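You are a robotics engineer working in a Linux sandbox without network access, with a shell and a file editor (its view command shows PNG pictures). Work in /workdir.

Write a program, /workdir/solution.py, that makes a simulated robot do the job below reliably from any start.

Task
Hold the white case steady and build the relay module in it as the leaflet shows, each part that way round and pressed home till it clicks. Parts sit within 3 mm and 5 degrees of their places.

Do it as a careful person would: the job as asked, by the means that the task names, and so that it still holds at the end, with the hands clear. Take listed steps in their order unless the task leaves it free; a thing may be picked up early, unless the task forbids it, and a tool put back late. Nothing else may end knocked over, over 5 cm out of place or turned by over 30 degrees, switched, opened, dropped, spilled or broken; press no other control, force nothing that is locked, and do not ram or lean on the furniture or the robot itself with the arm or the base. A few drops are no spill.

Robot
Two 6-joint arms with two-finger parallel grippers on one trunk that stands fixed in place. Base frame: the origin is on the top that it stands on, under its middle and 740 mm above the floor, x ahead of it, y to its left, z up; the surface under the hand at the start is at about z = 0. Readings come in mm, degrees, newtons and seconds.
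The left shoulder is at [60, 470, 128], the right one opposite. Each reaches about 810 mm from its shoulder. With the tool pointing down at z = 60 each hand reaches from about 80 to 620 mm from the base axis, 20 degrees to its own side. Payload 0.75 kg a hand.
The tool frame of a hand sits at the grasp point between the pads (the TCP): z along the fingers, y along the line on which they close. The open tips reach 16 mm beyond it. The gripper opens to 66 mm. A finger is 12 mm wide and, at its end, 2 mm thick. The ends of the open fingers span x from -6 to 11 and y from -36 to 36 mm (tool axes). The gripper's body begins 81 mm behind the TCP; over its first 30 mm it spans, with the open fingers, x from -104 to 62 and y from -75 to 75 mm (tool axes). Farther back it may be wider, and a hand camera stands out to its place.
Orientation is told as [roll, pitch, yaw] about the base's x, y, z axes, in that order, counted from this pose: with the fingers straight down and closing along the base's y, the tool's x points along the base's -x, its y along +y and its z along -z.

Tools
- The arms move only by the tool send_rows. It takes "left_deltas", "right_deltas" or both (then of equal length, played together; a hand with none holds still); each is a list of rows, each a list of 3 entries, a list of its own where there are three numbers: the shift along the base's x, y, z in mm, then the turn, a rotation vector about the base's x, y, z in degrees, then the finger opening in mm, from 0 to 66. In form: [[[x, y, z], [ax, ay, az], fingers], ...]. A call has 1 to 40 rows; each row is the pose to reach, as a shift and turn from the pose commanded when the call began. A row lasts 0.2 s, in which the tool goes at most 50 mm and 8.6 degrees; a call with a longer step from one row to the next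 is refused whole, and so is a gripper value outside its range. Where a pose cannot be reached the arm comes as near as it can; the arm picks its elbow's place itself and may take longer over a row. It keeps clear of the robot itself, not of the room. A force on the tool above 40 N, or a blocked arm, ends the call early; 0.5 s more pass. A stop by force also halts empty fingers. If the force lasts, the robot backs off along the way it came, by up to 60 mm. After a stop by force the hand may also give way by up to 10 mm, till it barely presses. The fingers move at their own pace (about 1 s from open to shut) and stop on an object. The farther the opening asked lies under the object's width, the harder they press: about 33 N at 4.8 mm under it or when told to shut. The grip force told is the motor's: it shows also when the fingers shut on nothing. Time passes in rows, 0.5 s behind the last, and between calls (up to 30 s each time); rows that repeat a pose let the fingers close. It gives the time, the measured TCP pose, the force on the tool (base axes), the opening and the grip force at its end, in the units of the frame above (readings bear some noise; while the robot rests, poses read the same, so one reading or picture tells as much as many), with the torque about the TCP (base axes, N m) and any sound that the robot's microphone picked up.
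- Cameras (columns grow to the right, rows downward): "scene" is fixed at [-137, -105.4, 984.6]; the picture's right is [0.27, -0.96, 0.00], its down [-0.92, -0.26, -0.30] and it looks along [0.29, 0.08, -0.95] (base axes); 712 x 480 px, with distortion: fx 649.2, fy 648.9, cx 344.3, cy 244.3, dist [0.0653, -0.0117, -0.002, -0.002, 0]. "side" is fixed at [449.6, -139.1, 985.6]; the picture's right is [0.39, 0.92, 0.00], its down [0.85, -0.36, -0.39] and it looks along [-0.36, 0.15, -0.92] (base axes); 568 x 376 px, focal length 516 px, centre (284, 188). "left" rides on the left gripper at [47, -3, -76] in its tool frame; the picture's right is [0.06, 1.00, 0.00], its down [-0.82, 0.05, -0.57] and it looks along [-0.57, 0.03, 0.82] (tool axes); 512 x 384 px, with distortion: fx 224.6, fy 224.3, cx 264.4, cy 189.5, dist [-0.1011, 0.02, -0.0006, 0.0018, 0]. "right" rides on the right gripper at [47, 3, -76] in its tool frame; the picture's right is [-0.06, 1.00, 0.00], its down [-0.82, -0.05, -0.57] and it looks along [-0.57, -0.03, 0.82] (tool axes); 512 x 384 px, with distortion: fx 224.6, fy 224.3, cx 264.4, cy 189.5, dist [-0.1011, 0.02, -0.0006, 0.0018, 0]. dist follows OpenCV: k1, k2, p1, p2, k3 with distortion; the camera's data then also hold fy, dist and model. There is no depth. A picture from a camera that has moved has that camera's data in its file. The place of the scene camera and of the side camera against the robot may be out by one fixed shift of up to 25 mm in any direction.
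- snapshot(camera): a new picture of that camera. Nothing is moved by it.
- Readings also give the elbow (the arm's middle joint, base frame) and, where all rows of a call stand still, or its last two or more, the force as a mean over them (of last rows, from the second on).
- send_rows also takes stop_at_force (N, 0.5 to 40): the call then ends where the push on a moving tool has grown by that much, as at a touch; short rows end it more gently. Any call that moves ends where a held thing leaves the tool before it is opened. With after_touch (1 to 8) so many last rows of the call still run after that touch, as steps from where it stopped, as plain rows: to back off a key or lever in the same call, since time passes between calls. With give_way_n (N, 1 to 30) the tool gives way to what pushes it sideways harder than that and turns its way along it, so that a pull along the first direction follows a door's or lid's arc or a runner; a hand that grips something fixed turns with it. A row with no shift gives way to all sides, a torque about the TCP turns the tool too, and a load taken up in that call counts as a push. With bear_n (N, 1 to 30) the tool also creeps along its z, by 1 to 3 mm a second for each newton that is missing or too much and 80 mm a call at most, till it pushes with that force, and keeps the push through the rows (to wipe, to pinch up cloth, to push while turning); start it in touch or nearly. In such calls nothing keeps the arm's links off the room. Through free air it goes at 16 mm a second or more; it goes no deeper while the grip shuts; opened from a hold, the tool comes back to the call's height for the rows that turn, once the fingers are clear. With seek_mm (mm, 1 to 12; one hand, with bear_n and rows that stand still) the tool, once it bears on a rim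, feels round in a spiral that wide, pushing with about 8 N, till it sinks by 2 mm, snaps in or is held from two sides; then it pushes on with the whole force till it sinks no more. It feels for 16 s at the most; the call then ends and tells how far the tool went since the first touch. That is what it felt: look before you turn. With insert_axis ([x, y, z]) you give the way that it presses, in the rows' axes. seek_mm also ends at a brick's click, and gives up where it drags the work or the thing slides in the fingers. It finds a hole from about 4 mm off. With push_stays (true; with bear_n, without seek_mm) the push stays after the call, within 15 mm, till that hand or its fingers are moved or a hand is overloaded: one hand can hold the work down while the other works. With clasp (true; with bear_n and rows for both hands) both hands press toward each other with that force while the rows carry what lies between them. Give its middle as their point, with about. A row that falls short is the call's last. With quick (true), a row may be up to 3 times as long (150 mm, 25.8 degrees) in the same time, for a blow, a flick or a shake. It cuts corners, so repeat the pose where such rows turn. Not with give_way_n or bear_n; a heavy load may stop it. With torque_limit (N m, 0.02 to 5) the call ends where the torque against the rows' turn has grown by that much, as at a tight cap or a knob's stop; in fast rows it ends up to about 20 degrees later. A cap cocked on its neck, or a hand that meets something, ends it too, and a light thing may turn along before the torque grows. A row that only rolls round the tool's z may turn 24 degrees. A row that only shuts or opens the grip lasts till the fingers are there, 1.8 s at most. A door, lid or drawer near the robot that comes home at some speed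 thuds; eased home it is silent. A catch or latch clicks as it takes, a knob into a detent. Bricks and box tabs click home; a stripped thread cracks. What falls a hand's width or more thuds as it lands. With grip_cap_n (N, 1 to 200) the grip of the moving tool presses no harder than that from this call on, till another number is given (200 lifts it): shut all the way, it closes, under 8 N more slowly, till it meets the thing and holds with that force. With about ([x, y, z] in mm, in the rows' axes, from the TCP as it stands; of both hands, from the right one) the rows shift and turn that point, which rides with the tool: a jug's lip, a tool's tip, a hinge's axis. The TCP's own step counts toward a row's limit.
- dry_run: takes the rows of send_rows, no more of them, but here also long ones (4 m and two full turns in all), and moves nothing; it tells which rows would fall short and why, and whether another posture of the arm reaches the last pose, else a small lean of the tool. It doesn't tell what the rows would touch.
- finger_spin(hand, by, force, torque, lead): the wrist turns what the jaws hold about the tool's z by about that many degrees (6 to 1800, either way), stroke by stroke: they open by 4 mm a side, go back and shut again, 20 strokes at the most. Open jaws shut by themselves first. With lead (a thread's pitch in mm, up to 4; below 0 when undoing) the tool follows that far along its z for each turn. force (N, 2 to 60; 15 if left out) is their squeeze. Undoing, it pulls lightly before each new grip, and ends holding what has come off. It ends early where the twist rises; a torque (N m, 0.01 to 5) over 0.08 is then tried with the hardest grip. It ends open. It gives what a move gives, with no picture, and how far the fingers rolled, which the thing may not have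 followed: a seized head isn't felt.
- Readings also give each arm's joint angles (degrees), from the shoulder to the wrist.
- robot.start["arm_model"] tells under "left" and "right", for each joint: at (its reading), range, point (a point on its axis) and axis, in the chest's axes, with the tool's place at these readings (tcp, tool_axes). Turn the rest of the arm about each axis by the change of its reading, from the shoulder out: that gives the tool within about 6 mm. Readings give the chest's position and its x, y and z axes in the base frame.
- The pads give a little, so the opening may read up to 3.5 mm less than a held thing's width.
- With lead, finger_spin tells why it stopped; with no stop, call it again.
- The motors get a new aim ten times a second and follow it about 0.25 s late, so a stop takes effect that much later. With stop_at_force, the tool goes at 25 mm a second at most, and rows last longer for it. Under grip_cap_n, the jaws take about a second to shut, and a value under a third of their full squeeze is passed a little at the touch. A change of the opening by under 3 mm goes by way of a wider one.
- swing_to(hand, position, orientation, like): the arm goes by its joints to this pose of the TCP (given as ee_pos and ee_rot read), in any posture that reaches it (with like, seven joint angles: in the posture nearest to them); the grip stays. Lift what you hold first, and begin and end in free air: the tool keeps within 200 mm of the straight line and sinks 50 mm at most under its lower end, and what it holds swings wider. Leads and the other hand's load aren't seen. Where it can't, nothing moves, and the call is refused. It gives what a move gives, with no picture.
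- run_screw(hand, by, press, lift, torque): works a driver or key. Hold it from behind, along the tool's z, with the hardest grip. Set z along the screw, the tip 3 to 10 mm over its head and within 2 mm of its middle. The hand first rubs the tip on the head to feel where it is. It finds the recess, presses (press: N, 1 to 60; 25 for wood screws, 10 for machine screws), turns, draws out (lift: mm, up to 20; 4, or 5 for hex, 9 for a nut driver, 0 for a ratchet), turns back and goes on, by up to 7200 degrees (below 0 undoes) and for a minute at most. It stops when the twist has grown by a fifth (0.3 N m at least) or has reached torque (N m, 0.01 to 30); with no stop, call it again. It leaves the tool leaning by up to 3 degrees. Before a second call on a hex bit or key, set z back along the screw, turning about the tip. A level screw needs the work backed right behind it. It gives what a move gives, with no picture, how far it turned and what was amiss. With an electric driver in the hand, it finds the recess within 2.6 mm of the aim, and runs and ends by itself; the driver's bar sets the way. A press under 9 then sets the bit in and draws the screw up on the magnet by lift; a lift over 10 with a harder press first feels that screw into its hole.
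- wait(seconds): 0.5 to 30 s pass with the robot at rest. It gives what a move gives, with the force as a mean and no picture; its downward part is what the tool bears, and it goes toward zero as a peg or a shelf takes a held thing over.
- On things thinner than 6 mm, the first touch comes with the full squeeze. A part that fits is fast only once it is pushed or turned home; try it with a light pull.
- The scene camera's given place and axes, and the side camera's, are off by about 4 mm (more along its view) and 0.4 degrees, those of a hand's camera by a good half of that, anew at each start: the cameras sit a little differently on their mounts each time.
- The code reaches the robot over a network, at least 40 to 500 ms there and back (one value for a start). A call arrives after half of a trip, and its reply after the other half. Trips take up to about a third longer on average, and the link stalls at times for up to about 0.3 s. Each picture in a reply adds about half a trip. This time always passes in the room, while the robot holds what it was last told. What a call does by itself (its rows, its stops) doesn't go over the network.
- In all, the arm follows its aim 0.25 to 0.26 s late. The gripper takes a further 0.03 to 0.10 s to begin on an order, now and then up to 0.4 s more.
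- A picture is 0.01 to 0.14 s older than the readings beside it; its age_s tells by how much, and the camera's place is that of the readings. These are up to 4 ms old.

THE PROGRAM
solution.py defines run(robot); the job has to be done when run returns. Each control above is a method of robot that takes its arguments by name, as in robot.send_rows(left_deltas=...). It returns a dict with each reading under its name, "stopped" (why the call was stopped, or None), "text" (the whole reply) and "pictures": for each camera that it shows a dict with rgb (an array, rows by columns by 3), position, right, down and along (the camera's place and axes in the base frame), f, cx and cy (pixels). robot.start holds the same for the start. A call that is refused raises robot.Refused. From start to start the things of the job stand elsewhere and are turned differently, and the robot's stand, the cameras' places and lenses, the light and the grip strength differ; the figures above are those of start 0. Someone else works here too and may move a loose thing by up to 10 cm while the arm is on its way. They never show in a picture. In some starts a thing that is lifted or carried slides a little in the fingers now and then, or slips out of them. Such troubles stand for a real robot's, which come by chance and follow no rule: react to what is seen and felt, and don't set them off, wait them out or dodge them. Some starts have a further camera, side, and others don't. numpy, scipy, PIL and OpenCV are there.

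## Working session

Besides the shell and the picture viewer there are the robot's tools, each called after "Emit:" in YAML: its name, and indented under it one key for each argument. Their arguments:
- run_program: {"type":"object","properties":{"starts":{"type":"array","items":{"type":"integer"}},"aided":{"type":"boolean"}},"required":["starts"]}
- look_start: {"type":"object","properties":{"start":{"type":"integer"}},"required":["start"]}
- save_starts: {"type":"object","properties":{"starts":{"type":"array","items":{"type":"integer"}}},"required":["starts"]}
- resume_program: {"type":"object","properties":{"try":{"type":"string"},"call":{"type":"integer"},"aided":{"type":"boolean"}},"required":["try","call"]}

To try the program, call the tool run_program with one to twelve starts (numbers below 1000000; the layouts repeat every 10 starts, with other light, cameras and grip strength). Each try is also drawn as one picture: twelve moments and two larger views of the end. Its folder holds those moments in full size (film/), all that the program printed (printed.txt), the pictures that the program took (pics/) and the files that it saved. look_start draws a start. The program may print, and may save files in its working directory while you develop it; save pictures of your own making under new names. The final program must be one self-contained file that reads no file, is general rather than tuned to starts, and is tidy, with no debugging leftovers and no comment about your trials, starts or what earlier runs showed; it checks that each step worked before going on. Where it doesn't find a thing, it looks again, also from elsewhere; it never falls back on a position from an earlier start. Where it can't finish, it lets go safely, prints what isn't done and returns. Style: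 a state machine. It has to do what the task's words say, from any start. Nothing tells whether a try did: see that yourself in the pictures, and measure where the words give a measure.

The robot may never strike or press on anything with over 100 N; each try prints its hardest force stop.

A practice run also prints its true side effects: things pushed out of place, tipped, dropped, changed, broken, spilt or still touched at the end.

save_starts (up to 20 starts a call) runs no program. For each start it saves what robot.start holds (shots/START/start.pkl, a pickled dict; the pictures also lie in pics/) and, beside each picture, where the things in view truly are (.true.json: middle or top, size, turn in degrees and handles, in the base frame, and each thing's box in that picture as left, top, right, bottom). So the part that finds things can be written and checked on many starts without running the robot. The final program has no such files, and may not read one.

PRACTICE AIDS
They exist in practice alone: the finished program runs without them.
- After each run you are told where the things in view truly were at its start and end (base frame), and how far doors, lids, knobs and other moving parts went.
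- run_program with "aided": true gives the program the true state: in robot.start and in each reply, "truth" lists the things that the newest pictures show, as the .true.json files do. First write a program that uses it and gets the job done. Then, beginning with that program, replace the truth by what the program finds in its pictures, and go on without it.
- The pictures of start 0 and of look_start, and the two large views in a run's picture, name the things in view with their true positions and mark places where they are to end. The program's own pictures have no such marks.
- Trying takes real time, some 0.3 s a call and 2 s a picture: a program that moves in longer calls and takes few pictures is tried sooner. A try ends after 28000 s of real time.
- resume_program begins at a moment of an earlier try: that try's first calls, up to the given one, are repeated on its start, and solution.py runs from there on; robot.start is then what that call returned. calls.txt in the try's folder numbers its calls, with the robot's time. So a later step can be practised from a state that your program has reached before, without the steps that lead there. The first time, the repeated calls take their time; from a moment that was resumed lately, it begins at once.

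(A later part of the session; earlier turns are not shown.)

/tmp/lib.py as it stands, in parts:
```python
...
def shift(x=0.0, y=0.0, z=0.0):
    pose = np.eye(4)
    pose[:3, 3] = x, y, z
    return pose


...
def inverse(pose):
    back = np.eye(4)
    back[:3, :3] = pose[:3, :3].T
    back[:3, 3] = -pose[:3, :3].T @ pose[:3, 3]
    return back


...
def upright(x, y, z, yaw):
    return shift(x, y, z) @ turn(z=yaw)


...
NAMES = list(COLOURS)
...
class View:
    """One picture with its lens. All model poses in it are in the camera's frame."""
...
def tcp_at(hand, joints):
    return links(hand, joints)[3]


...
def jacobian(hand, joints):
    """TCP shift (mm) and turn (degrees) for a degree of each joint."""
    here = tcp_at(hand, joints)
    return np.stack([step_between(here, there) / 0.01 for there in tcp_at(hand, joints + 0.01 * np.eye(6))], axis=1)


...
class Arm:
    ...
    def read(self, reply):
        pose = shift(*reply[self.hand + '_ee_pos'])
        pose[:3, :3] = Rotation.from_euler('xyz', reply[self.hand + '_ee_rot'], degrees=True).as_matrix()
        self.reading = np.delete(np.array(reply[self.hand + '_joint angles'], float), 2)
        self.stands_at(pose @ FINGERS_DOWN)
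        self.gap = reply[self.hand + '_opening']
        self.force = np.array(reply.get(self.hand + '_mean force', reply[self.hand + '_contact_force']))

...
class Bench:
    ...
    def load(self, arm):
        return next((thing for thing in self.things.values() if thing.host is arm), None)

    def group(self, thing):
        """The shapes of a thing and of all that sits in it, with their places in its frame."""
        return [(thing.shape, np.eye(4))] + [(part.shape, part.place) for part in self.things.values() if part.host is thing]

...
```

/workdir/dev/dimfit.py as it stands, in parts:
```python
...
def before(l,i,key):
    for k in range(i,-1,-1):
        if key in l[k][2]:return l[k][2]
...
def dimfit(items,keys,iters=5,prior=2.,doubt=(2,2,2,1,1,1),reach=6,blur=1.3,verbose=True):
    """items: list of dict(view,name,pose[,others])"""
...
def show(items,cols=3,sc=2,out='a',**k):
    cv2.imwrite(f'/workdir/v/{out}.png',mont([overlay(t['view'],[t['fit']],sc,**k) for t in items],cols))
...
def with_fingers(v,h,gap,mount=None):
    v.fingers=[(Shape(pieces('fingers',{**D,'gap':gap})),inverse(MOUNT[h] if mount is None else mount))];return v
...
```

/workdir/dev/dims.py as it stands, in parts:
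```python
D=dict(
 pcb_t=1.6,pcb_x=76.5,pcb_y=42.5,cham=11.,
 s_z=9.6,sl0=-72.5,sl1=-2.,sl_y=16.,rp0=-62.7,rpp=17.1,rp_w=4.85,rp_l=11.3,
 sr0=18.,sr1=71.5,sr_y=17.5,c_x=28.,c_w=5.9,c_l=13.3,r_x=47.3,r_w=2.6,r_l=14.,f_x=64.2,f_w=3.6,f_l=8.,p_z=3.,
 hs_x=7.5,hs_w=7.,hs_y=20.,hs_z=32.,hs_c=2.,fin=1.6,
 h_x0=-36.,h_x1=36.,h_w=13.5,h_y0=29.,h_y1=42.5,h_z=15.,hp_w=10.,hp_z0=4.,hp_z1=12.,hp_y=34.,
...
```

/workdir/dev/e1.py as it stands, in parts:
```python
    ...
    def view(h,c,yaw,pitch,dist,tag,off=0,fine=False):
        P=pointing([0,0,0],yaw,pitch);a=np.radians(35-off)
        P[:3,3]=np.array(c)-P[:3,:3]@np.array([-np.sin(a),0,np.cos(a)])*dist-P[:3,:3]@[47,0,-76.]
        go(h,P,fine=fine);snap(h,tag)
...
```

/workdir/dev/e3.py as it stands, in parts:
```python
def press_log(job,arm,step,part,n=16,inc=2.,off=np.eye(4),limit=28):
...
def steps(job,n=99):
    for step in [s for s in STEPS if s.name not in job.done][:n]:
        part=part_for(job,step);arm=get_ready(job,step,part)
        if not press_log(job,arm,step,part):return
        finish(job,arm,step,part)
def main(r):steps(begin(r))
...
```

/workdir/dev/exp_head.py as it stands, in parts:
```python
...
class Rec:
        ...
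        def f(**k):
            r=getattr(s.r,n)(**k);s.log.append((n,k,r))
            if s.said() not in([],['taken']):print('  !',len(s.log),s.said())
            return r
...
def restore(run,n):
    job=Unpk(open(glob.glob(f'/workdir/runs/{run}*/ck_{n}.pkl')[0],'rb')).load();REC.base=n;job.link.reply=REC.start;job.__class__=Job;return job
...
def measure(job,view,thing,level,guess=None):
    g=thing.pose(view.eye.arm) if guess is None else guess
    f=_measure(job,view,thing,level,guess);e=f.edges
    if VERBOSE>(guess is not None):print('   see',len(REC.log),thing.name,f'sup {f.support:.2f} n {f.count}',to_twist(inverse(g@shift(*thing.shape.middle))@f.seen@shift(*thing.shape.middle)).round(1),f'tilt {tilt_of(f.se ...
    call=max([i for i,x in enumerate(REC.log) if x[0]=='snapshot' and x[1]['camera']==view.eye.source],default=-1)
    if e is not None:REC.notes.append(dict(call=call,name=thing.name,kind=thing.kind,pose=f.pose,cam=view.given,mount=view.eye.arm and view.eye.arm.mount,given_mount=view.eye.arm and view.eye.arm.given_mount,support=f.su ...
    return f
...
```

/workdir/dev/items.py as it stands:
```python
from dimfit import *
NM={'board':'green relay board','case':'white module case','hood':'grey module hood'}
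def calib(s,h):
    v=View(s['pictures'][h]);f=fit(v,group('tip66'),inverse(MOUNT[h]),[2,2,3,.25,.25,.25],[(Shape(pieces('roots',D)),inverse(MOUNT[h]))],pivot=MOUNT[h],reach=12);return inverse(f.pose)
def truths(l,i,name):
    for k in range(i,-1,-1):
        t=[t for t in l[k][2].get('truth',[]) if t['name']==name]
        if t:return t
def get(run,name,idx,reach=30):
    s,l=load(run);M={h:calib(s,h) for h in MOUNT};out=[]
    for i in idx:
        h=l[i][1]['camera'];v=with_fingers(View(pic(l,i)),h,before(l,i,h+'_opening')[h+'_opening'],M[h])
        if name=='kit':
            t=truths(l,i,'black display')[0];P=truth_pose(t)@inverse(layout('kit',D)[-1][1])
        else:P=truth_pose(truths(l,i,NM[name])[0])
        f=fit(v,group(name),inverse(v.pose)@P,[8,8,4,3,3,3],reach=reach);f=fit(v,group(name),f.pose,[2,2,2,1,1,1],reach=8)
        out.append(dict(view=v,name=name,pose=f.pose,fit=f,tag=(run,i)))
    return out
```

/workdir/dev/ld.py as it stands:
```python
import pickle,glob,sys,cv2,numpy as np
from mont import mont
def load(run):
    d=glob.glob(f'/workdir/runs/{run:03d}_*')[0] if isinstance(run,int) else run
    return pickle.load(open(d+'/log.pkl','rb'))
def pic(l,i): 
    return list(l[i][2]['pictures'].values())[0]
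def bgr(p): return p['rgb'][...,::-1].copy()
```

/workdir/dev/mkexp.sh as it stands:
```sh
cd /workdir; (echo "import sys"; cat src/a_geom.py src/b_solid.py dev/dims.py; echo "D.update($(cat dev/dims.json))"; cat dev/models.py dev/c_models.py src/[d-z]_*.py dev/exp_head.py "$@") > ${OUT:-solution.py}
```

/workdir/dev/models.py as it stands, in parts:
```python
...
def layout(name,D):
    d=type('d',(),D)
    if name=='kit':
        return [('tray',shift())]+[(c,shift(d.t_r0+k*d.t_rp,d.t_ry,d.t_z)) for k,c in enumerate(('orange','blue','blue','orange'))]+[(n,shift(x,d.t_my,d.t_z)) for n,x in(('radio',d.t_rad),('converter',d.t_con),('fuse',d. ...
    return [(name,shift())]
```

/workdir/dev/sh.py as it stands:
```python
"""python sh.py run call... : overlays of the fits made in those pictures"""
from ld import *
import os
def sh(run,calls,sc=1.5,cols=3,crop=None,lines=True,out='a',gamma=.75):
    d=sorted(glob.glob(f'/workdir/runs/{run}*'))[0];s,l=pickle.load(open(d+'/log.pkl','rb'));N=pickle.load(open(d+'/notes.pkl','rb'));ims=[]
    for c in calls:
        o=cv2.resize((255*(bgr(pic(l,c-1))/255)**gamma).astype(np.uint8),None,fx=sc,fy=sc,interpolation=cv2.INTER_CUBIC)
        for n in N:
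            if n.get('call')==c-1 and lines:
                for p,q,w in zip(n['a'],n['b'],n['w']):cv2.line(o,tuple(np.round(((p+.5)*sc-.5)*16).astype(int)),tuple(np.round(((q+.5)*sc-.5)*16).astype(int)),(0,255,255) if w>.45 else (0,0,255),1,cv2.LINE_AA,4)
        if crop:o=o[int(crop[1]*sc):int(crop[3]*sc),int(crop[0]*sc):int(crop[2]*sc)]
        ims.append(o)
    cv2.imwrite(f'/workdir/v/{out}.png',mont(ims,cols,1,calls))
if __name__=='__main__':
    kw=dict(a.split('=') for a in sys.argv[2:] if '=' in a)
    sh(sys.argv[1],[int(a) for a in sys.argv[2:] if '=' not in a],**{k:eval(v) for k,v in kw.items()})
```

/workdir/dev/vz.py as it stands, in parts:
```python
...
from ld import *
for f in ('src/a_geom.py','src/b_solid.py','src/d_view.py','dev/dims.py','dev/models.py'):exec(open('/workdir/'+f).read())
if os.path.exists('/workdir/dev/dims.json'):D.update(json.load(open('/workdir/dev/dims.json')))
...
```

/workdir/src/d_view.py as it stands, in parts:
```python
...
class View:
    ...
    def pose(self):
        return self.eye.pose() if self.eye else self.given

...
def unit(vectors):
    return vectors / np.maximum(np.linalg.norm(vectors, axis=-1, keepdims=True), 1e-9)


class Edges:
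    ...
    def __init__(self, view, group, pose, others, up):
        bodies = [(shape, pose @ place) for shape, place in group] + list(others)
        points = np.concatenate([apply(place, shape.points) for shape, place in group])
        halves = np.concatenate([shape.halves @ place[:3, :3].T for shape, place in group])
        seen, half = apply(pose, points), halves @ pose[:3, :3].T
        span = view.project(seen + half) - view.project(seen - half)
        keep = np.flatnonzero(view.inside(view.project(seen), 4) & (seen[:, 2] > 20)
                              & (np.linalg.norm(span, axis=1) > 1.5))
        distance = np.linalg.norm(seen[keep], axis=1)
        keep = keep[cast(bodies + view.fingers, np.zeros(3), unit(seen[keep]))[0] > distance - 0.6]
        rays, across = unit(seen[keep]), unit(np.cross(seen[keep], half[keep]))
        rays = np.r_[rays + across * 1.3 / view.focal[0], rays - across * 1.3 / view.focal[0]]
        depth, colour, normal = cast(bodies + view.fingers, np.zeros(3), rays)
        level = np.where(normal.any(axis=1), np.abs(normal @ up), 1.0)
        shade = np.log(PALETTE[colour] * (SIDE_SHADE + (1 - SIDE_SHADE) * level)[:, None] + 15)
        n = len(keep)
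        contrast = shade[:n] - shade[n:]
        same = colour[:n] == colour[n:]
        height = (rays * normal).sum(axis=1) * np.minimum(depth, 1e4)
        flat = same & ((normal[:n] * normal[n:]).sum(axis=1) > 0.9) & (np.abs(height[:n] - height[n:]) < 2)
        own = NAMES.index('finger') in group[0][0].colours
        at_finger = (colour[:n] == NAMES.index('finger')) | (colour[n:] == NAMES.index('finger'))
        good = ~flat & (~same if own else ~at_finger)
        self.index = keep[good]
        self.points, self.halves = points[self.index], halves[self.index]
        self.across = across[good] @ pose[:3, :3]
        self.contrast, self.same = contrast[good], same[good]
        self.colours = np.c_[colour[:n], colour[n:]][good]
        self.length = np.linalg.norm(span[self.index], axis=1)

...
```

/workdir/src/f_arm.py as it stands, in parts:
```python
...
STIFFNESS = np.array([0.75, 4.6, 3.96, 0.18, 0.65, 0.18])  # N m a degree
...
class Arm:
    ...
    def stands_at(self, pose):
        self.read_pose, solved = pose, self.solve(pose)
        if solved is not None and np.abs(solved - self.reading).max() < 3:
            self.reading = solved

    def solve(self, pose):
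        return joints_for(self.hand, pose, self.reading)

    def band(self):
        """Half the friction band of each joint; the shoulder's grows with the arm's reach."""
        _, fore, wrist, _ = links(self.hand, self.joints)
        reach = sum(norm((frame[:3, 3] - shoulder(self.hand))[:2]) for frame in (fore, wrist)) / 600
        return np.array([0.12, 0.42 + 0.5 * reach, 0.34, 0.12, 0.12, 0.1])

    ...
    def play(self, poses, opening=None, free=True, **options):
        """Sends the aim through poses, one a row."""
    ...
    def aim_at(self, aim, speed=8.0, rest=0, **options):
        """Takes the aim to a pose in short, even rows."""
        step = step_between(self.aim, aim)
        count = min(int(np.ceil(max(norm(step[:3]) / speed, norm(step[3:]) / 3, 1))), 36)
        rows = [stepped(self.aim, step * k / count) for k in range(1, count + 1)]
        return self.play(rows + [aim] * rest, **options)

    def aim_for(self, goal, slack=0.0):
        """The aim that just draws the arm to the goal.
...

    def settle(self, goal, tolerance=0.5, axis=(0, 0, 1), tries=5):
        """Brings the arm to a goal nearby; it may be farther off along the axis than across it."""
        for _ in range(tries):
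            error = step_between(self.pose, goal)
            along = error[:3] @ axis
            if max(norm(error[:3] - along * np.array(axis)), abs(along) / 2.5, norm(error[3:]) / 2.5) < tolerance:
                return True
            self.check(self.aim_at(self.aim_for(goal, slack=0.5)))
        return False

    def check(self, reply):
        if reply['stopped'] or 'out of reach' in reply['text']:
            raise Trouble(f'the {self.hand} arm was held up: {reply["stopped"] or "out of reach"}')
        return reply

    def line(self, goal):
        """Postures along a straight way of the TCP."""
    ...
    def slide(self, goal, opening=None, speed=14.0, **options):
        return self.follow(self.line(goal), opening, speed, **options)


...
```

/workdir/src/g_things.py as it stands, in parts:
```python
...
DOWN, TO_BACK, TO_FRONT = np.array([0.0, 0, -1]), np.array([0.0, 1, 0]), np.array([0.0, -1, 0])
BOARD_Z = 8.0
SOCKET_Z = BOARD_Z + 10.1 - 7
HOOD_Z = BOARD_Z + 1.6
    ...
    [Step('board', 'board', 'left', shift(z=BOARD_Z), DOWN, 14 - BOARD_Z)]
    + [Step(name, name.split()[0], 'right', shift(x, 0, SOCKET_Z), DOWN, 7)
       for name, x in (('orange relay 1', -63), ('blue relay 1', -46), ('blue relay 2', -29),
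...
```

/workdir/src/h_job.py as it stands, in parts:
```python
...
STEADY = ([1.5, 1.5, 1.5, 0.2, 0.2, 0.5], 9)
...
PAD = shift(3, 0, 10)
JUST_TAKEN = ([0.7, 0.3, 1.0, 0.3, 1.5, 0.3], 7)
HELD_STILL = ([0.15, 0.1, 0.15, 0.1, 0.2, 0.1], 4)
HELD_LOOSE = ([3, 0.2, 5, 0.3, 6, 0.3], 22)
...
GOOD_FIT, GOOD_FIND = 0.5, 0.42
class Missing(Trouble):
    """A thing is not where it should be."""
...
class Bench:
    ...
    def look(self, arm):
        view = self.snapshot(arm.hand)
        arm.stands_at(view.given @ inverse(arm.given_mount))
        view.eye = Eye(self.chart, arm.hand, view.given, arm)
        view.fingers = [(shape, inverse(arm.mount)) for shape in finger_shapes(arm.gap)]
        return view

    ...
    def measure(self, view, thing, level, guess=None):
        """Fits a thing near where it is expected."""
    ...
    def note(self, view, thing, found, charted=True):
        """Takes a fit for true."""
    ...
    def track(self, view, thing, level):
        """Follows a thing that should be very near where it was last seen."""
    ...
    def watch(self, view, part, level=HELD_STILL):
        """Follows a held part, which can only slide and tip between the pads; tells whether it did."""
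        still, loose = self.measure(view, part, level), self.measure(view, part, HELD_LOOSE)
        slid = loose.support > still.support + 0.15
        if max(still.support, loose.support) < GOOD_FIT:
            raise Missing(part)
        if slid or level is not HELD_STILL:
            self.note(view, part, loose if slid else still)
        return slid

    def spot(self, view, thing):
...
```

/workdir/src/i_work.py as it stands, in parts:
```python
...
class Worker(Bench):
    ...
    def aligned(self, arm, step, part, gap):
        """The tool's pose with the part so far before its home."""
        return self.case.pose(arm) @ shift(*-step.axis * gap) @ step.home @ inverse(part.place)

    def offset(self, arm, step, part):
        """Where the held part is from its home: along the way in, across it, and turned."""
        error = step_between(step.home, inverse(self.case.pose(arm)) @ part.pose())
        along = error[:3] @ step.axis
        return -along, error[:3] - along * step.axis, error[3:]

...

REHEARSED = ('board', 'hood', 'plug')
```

```bash
cd /workdir/dev; python - <<'E'
p='models.py';s=open(p).read()
s=s.replace("    return [(name,shift())]","""    if name[:4]=='unit':
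        seq=[('orange',-63),('blue',-46),('blue',-29),('orange',-12),('converter',27),('fuse',63),('radio',46)]
        L=[('case',shift()),('board',shift(z=d.b_z))]+[(n,shift(x,0,d.so_z)) for n,x in seq]+[('hood',shift(z=d.ho_z)),('display',shift(d.di_x,d.di_y,d.di_z))]
        L+=[('plug',upright(x,s*d.pg_y,d.pg_z,90+90*s)) for s in(-1,1) for x in(-36,36)]
        return L[:int(name[4:])+1]
    return [(name,shift())]""")
open(p,'w').write(s)
p='dims.py';s=open(p).read()
s=s.replace(" t_r0="," b_z=8.,so_z=12.4,ho_z=9.6,di_x=36.,di_y=0.,di_z=50.6,pg_y=47.3,pg_z=16.2,\n t_r0=")
open(p,'w').write(s)
E
cat >> items.py <<'E'
def noted(run,calls,name,what='case',held=None):
    """items from the fits noted in a run (calls 1-based)"""
    d=sorted(glob.glob(f'/workdir/runs/{run}*'))[0];s,l=pickle.load(open(d+'/log.pkl','rb'));N=pickle.load(open(d+'/notes.pkl','rb'));out=[]
    for c in calls:
        ns=[n for n in N if n['call']==c-1];n=[n for n in ns if n['kind']==what];n=n[-1 if what in('case','tray') else 0];h=l[c-1][1]['camera']
        r=before(l,c-1,h+'_opening') or s
        v=with_fingers(View(pic(l,c-1)),h,r[h+'_opening'],n['mount'])
        o=[(group(m['kind'])[0][0],m['pose']) for m in ns if m['kind']==held][:1]
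        out.append(dict(view=v,name=name,pose=n['pose'],others=o,tag=(run,c),mount=n['mount']))
    return out
E
cat > t.py <<'E'
from items import *
I=noted('018',[129],'unit2')+noted('018',[161],'unit3')+noted('018',[208],'unit4')+noted('019',[9],'unit3')+noted('019',[49],'unit4')+noted('019',[74],'unit5')
I+=noted('018',[90,92,104],'unit1',held='orange')+noted('018',[142,144],'unit2',held='blue')+noted('019',[22,24],'unit3',held='blue')+noted('019',[62,64],'unit4',held='orange')
K='b_z so_z s_z sl0 sl1 sl_y sr0 sr1 sr_y rp_w rp_l rel_w rel_l rel_h rel_f hs_x hs_z hs_w hs_y h_z h_w h_y0 h_y1 in_x in_y c_w c_l'.split()
print(' '.join(f'{k}={D[k]:.2f}' for k in K))
dimfit(I,K,6);show(I[:6]+I[9:12],3,1.5,crop=False)
E
python t.py
```

```text
b_z=8.00 so_z=12.40 s_z=10.18 sl0=-72.23 sl1=-1.66 sl_y=15.96 sr0=16.38 sr1=71.05 sr_y=18.00 rp_w=4.74 rp_l=11.01 rel_w=6.25 rel_l=14.40 rel_h=31.50 rel_f=7.00 hs_x=5.62 hs_z=31.67 hs_w=6.95 hs_y=19.96 h_z=20.47 h_w=12.90 h_y0=28.59 h_y1=42.54 in_x=77.53 in_y=42.49 c_w=5.54 c_l=12.96
b_z=9.19(0.13) so_z=12.83(1.16) s_z=8.75(0.14) sl0=-72.72(0.33) sl1=-1.66(2.00) sl_y=16.09(0.05) sr0=16.61(0.10) sr1=71.05(2.00) sr_y=18.09(0.11) rp_w=4.40(0.05) rp_l=10.70(0.06) rel_w=6.38(0.07) rel_l=14.39(0.06) rel_h=31.54(1.16) rel_f=7.39(1.17) hs_x=6.14(0.10) hs_z=31.75(0.29) hs_w=6.86(0.06) hs_y=19.73(0.06) h_z=19.84(0.13) h_w=12.92(0.04) h_y0=28.56(0.05) h_y1=42.29(0.07) in_x=76.32(0.13) in_y=42.20(0.06) c_w=5.58(0.10) c_l=12.74(0.14)
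support [0.86, 0.83, 0.87, 0.82, 0.84, 0.85, 0.84, 0.81, 0.8, 0.81, 0.79, 0.77, 0.84, 0.78, 0.83]
```

```bash
cd /workdir; python - <<'E'
import json
p='dev/dims.json';D=json.load(open(p));D.update(rel_fw=4.1,rel_fl=10.4,rp_w=4.5,rp_l=10.8,so_z=12.7,hs_x=5.9,in_x=77.);json.dump(D,open(p,'w'))
def sub(p,*pairs):
    s=open(p).read()
    for a,b in pairs:
        assert a in s,(p,a);s=s.replace(a,b)
    open(p,'w').write(s)
open('dev/ed.py','w').write('''def sub(p,*pairs):
    p='/workdir/'+p;s=open(p).read()
    for a,b in pairs:
        assert s.count(a)>=1,(p,a);s=s.replace(a,b)
    open(p,'w').write(s)
''')
sub('src/g_things.py',("SOCKET_Z = BOARD_Z + 10.1 - 7","SOCKET_Z = BOARD_Z + 4.7"),("shift(x, 0, SOCKET_Z), DOWN, 7)","shift(x, 0, SOCKET_Z), DOWN, 5.5)"))
sub('src/d_view.py',("        self.contrast, self.same = contrast[good], same[good]\n",
"        shiny = colour == NAMES.index('silver')\n        self.contrast, self.same = contrast[good], (same | shiny[:n] | shiny[n:])[good]\n"),
("        self.colours = np.c_[colour[:n], colour[n:]][good]\n",""))
sub('src/h_job.py',("        arm.stands_at(view.given @ inverse(arm.given_mount))\n",""),
("JUST_TAKEN = ([0.7, 0.3, 1.0, 0.3, 1.5, 0.3], 7)","JUST_TAKEN = ([0.6, 0.3, 0.8, 0.3, 0.6, 0.3], 6)"),
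("""        still, loose = self.measure(view, part, level), self.measure(view, part, HELD_LOOSE)
        slid = loose.support > still.support + 0.15
        if max(still.support, loose.support) < GOOD_FIT:
            raise Missing(part)
        if slid or level is not HELD_STILL:
            self.note(view, part, loose if slid else still)
        return slid
""","""        found, slid = self.measure(view, part, level), False
        if found.support < 0.55:
            loose = self.measure(view, part, HELD_LOOSE)
            slid = loose.support > max(found.support + 0.2, GOOD_FIT)
            found = loose if slid else found
        if slid or level is not HELD_STILL:
            self.note(view, part, found)
        return slid
"""))
sub('src/f_arm.py',("self.check(self.aim_at(self.aim_for(goal, slack=0.5)))","self.check(self.aim_at(self.aim_for(goal, slack=0.5), rest=1))"),
("    def settle(self,",'''    def aim_to_push(self, goal, force):
        """The aim that draws the arm to the goal and there makes it push with a force."""
        path = self.line(goal)
        onward = np.linalg.solve(jacobian(self.hand, path[-1]), np.r_[unit(force), 0, 0, 0])
        torques = jacobian(self.hand, path[-1])[:3].T @ force * np.degrees(1e-3)
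        leads = self.droop + self.band() * np.clip(onward / 0.03, -1, 1) + torques / STIFFNESS
        return tcp_at(self.hand, path[-1] - self.offsets + leads)

    def settle(self,'''))
sub('src/i_work.py',("\n\nREHEARSED =",'''
    def press(self, arm, step, part):
        """Pushes a part that is lined up home; tells whether it clicked."""
        clicks, axis = self.link.clicks, self.case.pose(arm)[:3, :3] @ step.axis
        arm.slide(self.aligned(arm, step, part, 1.0), speed=3, free=False)
        for force in (8, 16, 24):
            gap = self.offset(arm, step, part)[0]
            print('  press', force, *self.offset(arm, step, part), arm.force, self.holder.force)
            if self.link.clicks > clicks or gap > step.depth - 1.5:
                break
            arm.aim_at(arm.aim_to_push(self.aligned(arm, step, part, 0), force * axis), speed=4, rest=1, free=False)
        if self.link.clicks == clicks:
            arm.play([arm.aim] * 3, free=False, bear_n=18, seek_mm=4, insert_axis=axis.tolist())
        print('  pressed', *self.offset(arm, step, part), arm.force, self.holder.force)
        return self.link.clicks > clicks


REHEARSED ='''))
sub('dev/e3.py',("        if not press_log(job,arm,step,part):return\n","        ok=job.press(arm,step,part);v=job.look(arm);job.track(v,job.case,STEADY);job.watch(v,part);print('after',*job.offset(arm,step,part))\n        if not ok:return\n"))
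sub('dev/exp_head.py',("pose=f.pose,cam=view.given,","pose=f.pose,guess=inverse(view.pose)@g,held=isinstance(thing.host,Arm),cam=view.given,"))
E
cat > dev/e4.py <<'E'
def main(r):steps(restore('019',220),5)
E
cd dev; sh mkexp.sh dev/e3.py dev/e4.py; tail -5 ../runs/019_start16/calls.txt
```

```text
220 305.0 s snapshot
221 313.3 s send_rows
222 313.3 s snapshot
223 315.5 s send_rows
224 315.6 s snapshot
```

Emit:
resume_program:
  try: "019_start16"
  call: 220

```text
start 16: the program ran to its end; ended at 496 s after 136 calls; force stops 0; side effects: rm case is still touched; rm hood is still touched; picture: runs/020_start16/film.png
truly, at the start (base frame, mm): white module case middle [187.0, 30.0, 7.0], turned -67.0 degrees; green relay board middle [-15.0, 231.0, 28.0], turned -110.0 degrees; orange relay middle [266.0, -163.0, 21.0], turned -88.0 degrees; blue relay middle [269.0, -259.0, 21.0], turned -88.0 degrees; blue relay middle [267.0, -211.0, 21.0], turned -88.0 degrees; orange relay middle [270.0, -307.0, 21.0], turned -88.0 degrees; silver converter module middle [207.0, -205.0, 20.0], turned -88.0 degrees; red radio module middle [206.0, -161.0, 22.0], turned -88.0 degrees; yellow fuse middle [208.0, -243.0, 19.0], turned -88.0 degrees; grey module hood middle [196.0, 259.0, 24.0], turned -121.0 degrees; black display middle [210.0, -303.0, 15.0], turned -88.0 degrees; green terminal plug middle [89.0, -126.0, 7.0], turned -95.0 degrees; green terminal plug middle [42.0, -226.0, 7.0], turned -57.0 degrees; green terminal plug middle [7.0, -300.0, 7.0], turned 81.0 degrees; green terminal plug middle [-43.0, -245.0, 7.0], turned 82.0 degrees; leaflet middle [445.0, -12.0, 133.0], turned -97.0 degrees
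truly, at the end (base frame, mm): white module case middle [188.0, 31.0, 7.0], turned -68.0 degrees; green relay board middle [188.0, 31.0, 24.0], turned -68.0 degrees; orange relay middle [165.0, 90.0, 28.0], turned -68.0 degrees; blue relay middle [177.0, 59.0, 28.0], turned -68.0 degrees; blue relay middle [171.0, 75.0, 29.0], turned -68.0 degrees; orange relay middle [184.0, 43.0, 28.0], turned -68.0 degrees; silver converter module middle [198.0, 6.0, 27.0], turned -68.0 degrees; red radio module middle [205.0, -11.0, 29.0], turned -68.0 degrees; yellow fuse middle [211.0, -27.0, 26.0], turned -68.0 degrees; grey module hood middle [200.0, 260.0, 73.0], turned -120.0 degrees; black display middle [205.0, -311.0, 15.0], turned -87.0 degrees; green terminal plug middle [89.0, -126.0, 7.0], turned -95.0 degrees; green terminal plug middle [42.0, -226.0, 7.0], turned -57.0 degrees; green terminal plug middle [7.0, -300.0, 7.0], turned 81.0 degrees; green terminal plug middle [-43.0, -245.0, 7.0], turned 82.0 degrees; parts holder middle [234.0, -243.0, 6.0], turned -87.0 degrees
e sup 0.64 n 447 [ 0.2 -0.  -0.4  0.1 -0.2 -0. ] tilt 0.9 z -1.5
  offset 9.1 [-0.1 -0.3  0. ] [-0.1  0.3  0.2]
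CK 318 (98) lined 145s
  press 8 4.258069912761396 [-0.1  0.3  0. ] [0.1 0.  0.2] [0.2 1.4 6.3] [-0.4 -0.2  0.4]
  ! 100 ['the right tool went since the first touch: [0.4, 0.0, -5.5]', 'heard: snap', 'stopped in row 3 (right hand): it sank and bears again, or is held from two sides; the commanded pose is now the measured one']
  pressed -1.892941057280364 [-0.1  1.4  0. ] [0.8 0.4 0.1] [ 1.2  0.6 12.3] [-0.1  0.5  0.5]
   see 101 case sup 0.62 n 448 [ 0.1  0.3 -0.5  0.  -0.2  0.1] tilt 0.9 z -2.0
   see 101 radio sup 0.79 n 44 [-0.1  0.  -0.   0.  -0.  -0. ] tilt 0.5 z 9.1
after -1.5557819637447015 [-0.1  1.   0. ] [0.7 0.6 0. ]
   see 105 case sup 0.73 n 499 [ 0.1 -1.   0.4 -0.3 -0.1  0.1] tilt 1.2 z -1.6
   see 105 radio sup 0.89 n 61 [-0.3  0.4 -0.4  0.2  0.2 -0.2] tilt 1.0 z 10.8
 chart [-0.4  0.3 -0.1 -0.6  3.4 -1.8  0.5  0.   0.6  0.9 -0.8 -2.8] [-7.5  9.3 -2.6] [('case', 181, 29, -67), ('hood', 189, 257, -121), ('tray', 233, -238, -87), ('leaflet', 438, -13, -97)]
CK 325 (105) done radio 158s
plan hood 19.6 y180p-0 y180p-40
   rate 111 right case q 0.70 sup 0.86 at [180.  32.  -0.] -67 tilt 1.0
   see 113 case sup 0.79 n 377 [ 0.2  0.6  0.4  0.2  0.  -0. ] tilt 0.9 z -0.1
CK 340 (120) held 173s
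   rate 122 left case q 0.55 sup 0.81 at [181.  30.   1.] -68 tilt 0.5
   rate 122 left case q 0.57 sup 0.81 at [181.  30.   1.] -68 tilt 0.5
   see 124 case sup 0.78 n 701 [-0.5 -0.3 -0.  -0.   0.2 -0.1] tilt 0.3 z 0.7
CK 344 (124) rehearsed 185s
   rate 127 left hood q 0.86 sup 0.97 at [191. 262.   0.] -120 tilt 0.7
   see 129 hood sup 0.96 n 236 [-0.3 -0.5 -0.5 -0.2 -0.1 -0. ] tilt 0.5 z -0.6
   see 136 hood sup 0.93 n 222 [ 0.1 -0.1 -0.3  0.2  0.1  0.3] tilt 0.3 z 48.5
CK 356 (136) picked 210s
Traceback (most recent call last):
  File "solution.py", line 1726, in steps
    part=part_for(job,step);arm=get_ready(job,step,part)
                                ~~~~~~~~~^^^^^^^^^^^^^^^
  File "solution.py", line 1703, in get_ready
    job.line_up(arm,step,part);checkpoint(job,'lined')
    ~~~~~~~~~~~^^^^^^^^^^^^^^^
  File "solution.py", line 1591, in line_up
    self.go(arm, above(self.aligned(arm, step, part, step.depth + 14), 40))
    ~~~~~~~^^^^^^^^^^^^^^^^^^^^^^^^^^^^^^^^^^^^^^^^^^^^^^^^^^^^^^^^^^^^^^^^
  File "solution.py", line 1283, in go
    raise Trouble(f'no free way for the {arm.hand} arm')
<run_path>.Trouble: no free way for the left arm
```

```bash
cd /workdir; head -95 runs/020_start16/printed.txt | cut -c1-200; cd dev; python sh.py 020 24 30 33 57 63 66 95 98 101 sc=1.3 cols=3
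```

```text
plan converter 26.0 y0p-0 -
   rate 2 right tray q 0.68 sup 0.82 at [ 231. -239.   -1.] -89 tilt 0.7
   see 4 tray sup 0.83 n 349 [ 0.3  0.7 -0.1 -0.1 -0.4 -0. ] tilt 0.9 z -0.9
   see 4 converter sup 0.64 n 71 [ 0.4 -0.2 -1.2 -0.   0.   0.1] tilt 0.9 z 2.2
   see 14 converter sup 0.57 n 70 [ 0.5  0.1  0.  -0.1 -0.   0.1] tilt 3.4 z 49.5
CK 234 (14) picked 26s
   rate 16 right case q 0.46 sup 0.74 at [180.  29.  -0.] -67 tilt 1.4
   rate 16 right case q 0.46 sup 0.74 at [180.  29.  -0.] -67 tilt 1.5
   see 18 converter sup 0.77 n 70 [ 0.  -0.   0.  -0.   0.1  0. ] tilt 1.3 z 35.9
   see 18 case sup 0.66 n 498 [ 0.4  0.5 -0.6  0.  -0.3 -0.1] tilt 1.3 z -0.7
  offset 23.8 [2.5 0.5 0. ] [ 0.  -0.2 -0. ]
   see 22 converter sup 0.62 n 70 [ 0. -0.  0. -0.  0.  0.] tilt 1.9 z 24.4
   see 22 case sup 0.68 n 505 [ 0.1 -0.1 -0.4 -0.  -0.2  0. ] tilt 1.3 z -1.1
  offset 12.6 [ 1.3 -1.9  0. ] [-0.6 -0.3  0.3]
   see 26 converter sup 0.73 n 70 [ 0. -0.  0. -0.  0.  0.] tilt 2.6 z 20.7
   see 26 case sup 0.66 n 454 [ 0.2  0.1  0.1 -0.  -0.1  0.1] tilt 1.4 z -1.0
  offset 8.7 [ 3.5 -2.8  0. ] [-1.  -0.7 -0.6]
   see 30 converter sup 0.65 n 70 [ 0. -0.  0. -0.  0.  0.] tilt 2.5 z 21.3
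   see 30 case sup 0.66 n 458 [-0.   0.  -0.3  0.  -0.  -0. ] tilt 1.4 z -1.3
  offset 9.6 [ 3.2 -2.9  0. ] [-1.  -0.6 -0.3]
   see 34 converter sup 0.71 n 70 [ 0. -0.  0.  0.  0. -0.] tilt 2.8 z 21.8
   see 34 case sup 0.65 n 454 [ 0.1 -0.  -0.  -0.  -0.  -0. ] tilt 1.4 z -1.4
  offset 10.1 [ 3.9 -3.5  0. ] [-1.2 -0.9 -0.3]
   see 38 converter sup 0.67 n 70 [ 0. -0.  0. -0.  0.  0.] tilt 2.6 z 22.3
   see 38 case sup 0.66 n 463 [-0.1  0.   0.2  0.  -0.1  0. ] tilt 1.4 z -1.1
  offset 10.4 [ 3.  -2.8  0. ] [-1.  -0.6 -0.3]
CK 261 (41) lined 57s
  press 8 6.035353251233644 [ 2.5 -1.7  0. ] [-0.6 -0.8 -0.4] [-0.3  1.   3.1] [0.1 0.8 0.8]
  ! 43 ['the right tool went since the first touch: [0.4, 0.4, -6.0]', 'heard: snap', 'stopped in row 3 (right hand): it sank and bears again, or is held from two sides; the commanded pose is now the 
  pressed -2.6433363645861405 [0.6 0.4 0. ] [ 0.5  0.2 -0.3] [ 1.9  3.8 11.5] [-0.1  0.2  0.5]
   see 44 case sup 0.66 n 476 [-0.   0.2 -0.3  0.1  0.1  0. ] tilt 1.3 z -1.4
   see 44 converter sup 0.58 n 52 [ 0.2 -0.   0.1  0.   0.1  0. ] tilt 0.9 z 9.3
after -2.304207672872538 [0.7 0.2 0. ] [ 0.4  0.1 -0.3]
   see 48 case sup 0.69 n 563 [ 0.2 -0.9  0.5  0.   0.2 -0.1] tilt 1.3 z -0.9
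   see 48 converter sup 0.58 n 62 [ 0.5 -0.4 -0.1  0.1  0.4 -0.1] tilt 1.2 z 11.8
 chart [-0.3  0.3 -0.1 -0.6  3.5 -1.9  0.6 -0.1  0.7  1.  -0.8 -2.4] [-7.8 10.9 -3.3] [('case', 180, 30, -67), ('hood', 188, 257, -121), ('tray', 233, -236, -88), ('leaflet', 438, -12, -97)]
CK 268 (48) done converter 70s
plan fuse 26.0 y0p-0 -
   rate 50 right tray q 0.76 sup 0.85 at [ 228. -243.   -1.] -86 tilt 1.2
   see 52 tray sup 0.84 n 214 [-0.3  0.6 -0.4 -0.4 -0.7 -0.1] tilt 1.2 z -1.3
   see 52 fuse sup 0.96 n 30 [ 0.1 -0.  -0.7 -0.   0.   0.1] tilt 1.2 z 2.7
   see 59 fuse sup 0.82 n 28 [ 0.2 -0.1 -0.4 -0.  -0.4  0. ] tilt 1.5 z 51.4
CK 279 (59) picked 86s
   rate 61 right case q 0.52 sup 0.72 at [181.  28.  -2.] -67 tilt 1.6
   rate 61 right case q 0.53 sup 0.71 at [181.  28.  -2.] -67 tilt 1.6
   rate 61 right case q 0.53 sup 0.72 at [181.  28.  -3.] -67 tilt 1.9
   see 63 fuse sup 0.91 n 28 [ 0.1 -0.   0.  -0.   0.   0. ] tilt 1.4 z 27.2
   see 63 case sup 0.70 n 404 [-0.3  0.8  0.4  0.1  0.1  0. ] tilt 1.6 z -1.5
  offset 14.6 [-0.4 -0.7  0. ] [0.2 0.1 0.3]
   see 67 fuse sup 0.91 n 28 [ 0.1 -0.   0.  -0.  -0.   0. ] tilt 1.5 z 21.3
   see 67 case sup 0.68 n 403 [-0.3  0.1 -0.1  0.1  0.1  0. ] tilt 1.5 z -1.6
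  offset 8.9 [-0.2  0.7  0. ] [ 0.1 -0.1  0. ]
   see 71 fuse sup 0.92 n 28 [ 0.1 -0.   0.  -0.   0.   0. ] tilt 1.3 z 22.6
   see 71 case sup 0.68 n 405 [ 0.  -0.   0.1  0.   0.1 -0. ] tilt 1.4 z -1.5
  offset 10.2 [-0.9  0.9  0. ] [ 0.3 -0.1  0.1]
   see 73 fuse sup 0.92 n 28 [ 0.1 -0.   0.  -0.   0.   0. ] tilt 1.6 z 21.1
   see 73 case sup 0.68 n 404 [ 0.1 -0.1 -0.1  0.   0.1 -0. ] tilt 1.3 z -1.6
  offset 8.9 [ 0.2 -0.   0. ] [ 0.1 -0.4  0.1]
CK 293 (73) lined 105s
  press 8 2.056428237281697 [0.4 0.7 0. ] [0.1 0.1 0. ] [2.3 4.9 9. ] [-0.4 -0.6 -0.4]
  press 16 0.768048456736933 [0.3 0.7 0. ] [ 0.2  0.2 -0.1] [ 1.8  3.6 13.4] [-0.1 -0.5 -0.9]
  ! 76 ['heard: snap']
  press 24 -2.2281510353070573 [ 0.3 -0.2  0. ] [ 0.2  0.3 -0.1] [ 4.5 10.6 18.4] [ 0.1 -0.3 -0.1]
  pressed -2.2281510353070573 [ 0.3 -0.2  0. ] [ 0.2  0.3 -0.1] [ 4.5 10.6 18.4] [ 0.1 -0.3 -0.1]
   see 77 case sup 0.66 n 395 [-0.3 -0.   0.1  0.1  0.3 -0. ] tilt 1.1 z -1.5
   see 77 fuse sup 0.93 n 24 [ 0.1  0.   0.  -0.   0.   0. ] tilt 1.0 z 10.0
after -2.0097344311507612 [ 0.6 -0.2  0. ] [ 0.2  0.  -0. ]
   see 81 case sup 0.74 n 461 [ 0.4 -0.3  0.1 -0.1  0.1 -0. ] tilt 1.1 z -1.4
   see 81 fuse sup 0.94 n 35 [ 0.  -0.1 -0.6  0.1 -0.1  0. ] tilt 1.0 z 11.3
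 chart [-0.3  0.3 -0.1 -0.6  3.4 -1.9  0.7 -0.1  0.6  0.9 -0.8 -2.4] [-8.   9.8 -2.7] [('case', 180, 29, -67), ('hood', 188, 257, -121), ('tray', 233, -238, -88), ('leaflet', 438, -13, -97)]
CK 301 (81) done fuse 117s
plan radio 26.0 y0p-0 -
   rate 83 right tray q 0.79 sup 0.85 at [ 229. -243.   -0.] -87 tilt 1.9
   see 85 tray sup 0.82 n 310 [ 0.4  0.3  0.1 -0.2 -0.2  0.1] tilt 1.7 z -0.5
   see 85 radio sup 0.80 n 73 [-0.6 -0.  -0.2 -0.   0.1  0. ] tilt 1.7 z 2.5
   see 92 radio sup 0.73 n 59 [ 0.4  0.1  0.  -0.1  1.1  0.1] tilt 1.4 z 50.7
CK 312 (92) picked 135s
   rate 94 right case q 0.45 sup 0.71 at [181.  29.   0.] -67 tilt 1.1
   rate 94 right case q 0.44 sup 0.71 at [181.  29.   0.] -67 tilt 1.1
   see 96 radio sup 0.81 n 59 [-0.2  0.  -0.1 -0.  -0.   0. ] tilt 1.1 z 27.6
   see 96 case sup 0.64 n 460 [-0.1  0.7 -0.6  0.  -0.1 -0. ] tilt 1.0 z -1.1
  offset 16.4 [ 0.9 -1.4  0. ] [0.  0.1 0.1]
   see 98 radio sup 0.75 n 50 [-0.2  0.  -0.1 -0.  -0.  -0. ] tilt 1.0 z 20.0
   see 98 case sup 0.64 n 447 [ 0.2 -0.  -0.4  0.1 -0.2 -0. ] tilt 0.9 z -1.5
  offset 9.1 [-0.1 -0.3  0. ] [-0.1  0.3  0.2]
CK 318 (98) lined 145s
  press 8 4.258069912761396 [-0.1  0.3  0. ] [0.1 0.  0.2] [0.2 1.4 6.3] [-0.4 -0.2  0.4]
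  ! 100 ['the right tool went since the first touch: [0.4, 0.0, -5.5]', 'heard: snap', 'stopped in row 3 (right hand): it sank and bears again, or is held from two sides; the commanded pose is now the
  pressed -1.892941057280364 [-0.1  1.4  0. ] [0.8 0.4 0.1] [ 1.2  0.6 12.3] [-0.1  0.5  0.5]
   see 101 case sup 0.62 n 448 [ 0.1  0.3 -0.5  0.  -0.2  0.1] tilt 0.9 z -2.0
   see 101 radio sup 0.79 n 44 [-0.1  0.  -0.   0.  -0.  -0. ] tilt 0.5 z 9.1
after -1.5557819637447015 [-0.1  1.   0. ] [0.7 0.6 0. ]
   see 105 case sup 0.73 n 499 [ 0.1 -1.   0.4 -0.3 -0.1  0.1] tilt 1.2 z -1.6
   see 105 radio sup 0.89 n 61 [-0.3  0.4 -0.4  0.2  0.2 -0.2] tilt 1.0 z 10.8
 chart [-0.4  0.3 -0.1 -0.6  3.4 -1.8  0.5  0.   0.6  0.9 -0.8 -2.8] [-7.5  9.3 -2.6] [('case', 181, 29, -67), ('hood', 189, 257, -121), ('tray', 233, -238, -87), ('leaflet', 438, -13, -97)]Traceback (most recent call last):
  File "/workdir/dev/sh.py", line 16, in <module>
    sh(sys.argv[1],[int(a) for a in sys.argv[2:] if '=' not in a],**{k:eval(v) for k,v in kw.items()})
    ~~^^^^^^^^^^^^^^^^^^^^^^^^^^^^^^^^^^^^^^^^^^^^^^^^^^^^^^^^^^^^^^^^^^^^^^^^^^^^^^^^^^^^^^^^^^^^^^^^
  File "/workdir/dev/sh.py", line 7, in sh
    o=cv2.resize((255*(bgr(pic(l,c-1))/255)**gamma).astype(np.uint8),None,fx=sc,fy=sc,interpolation=cv2.INTER_CUBIC)
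                           ~~~^^^^^^^
  File "/workdir/dev/ld.py", line 7, in pic
    return list(l[i][2]['pictures'].values())[0]
           ~~~~~~~~~~~~~~~~~~~~~~~~~~~~~~~~~~^^^
IndexError: list index out of range
```

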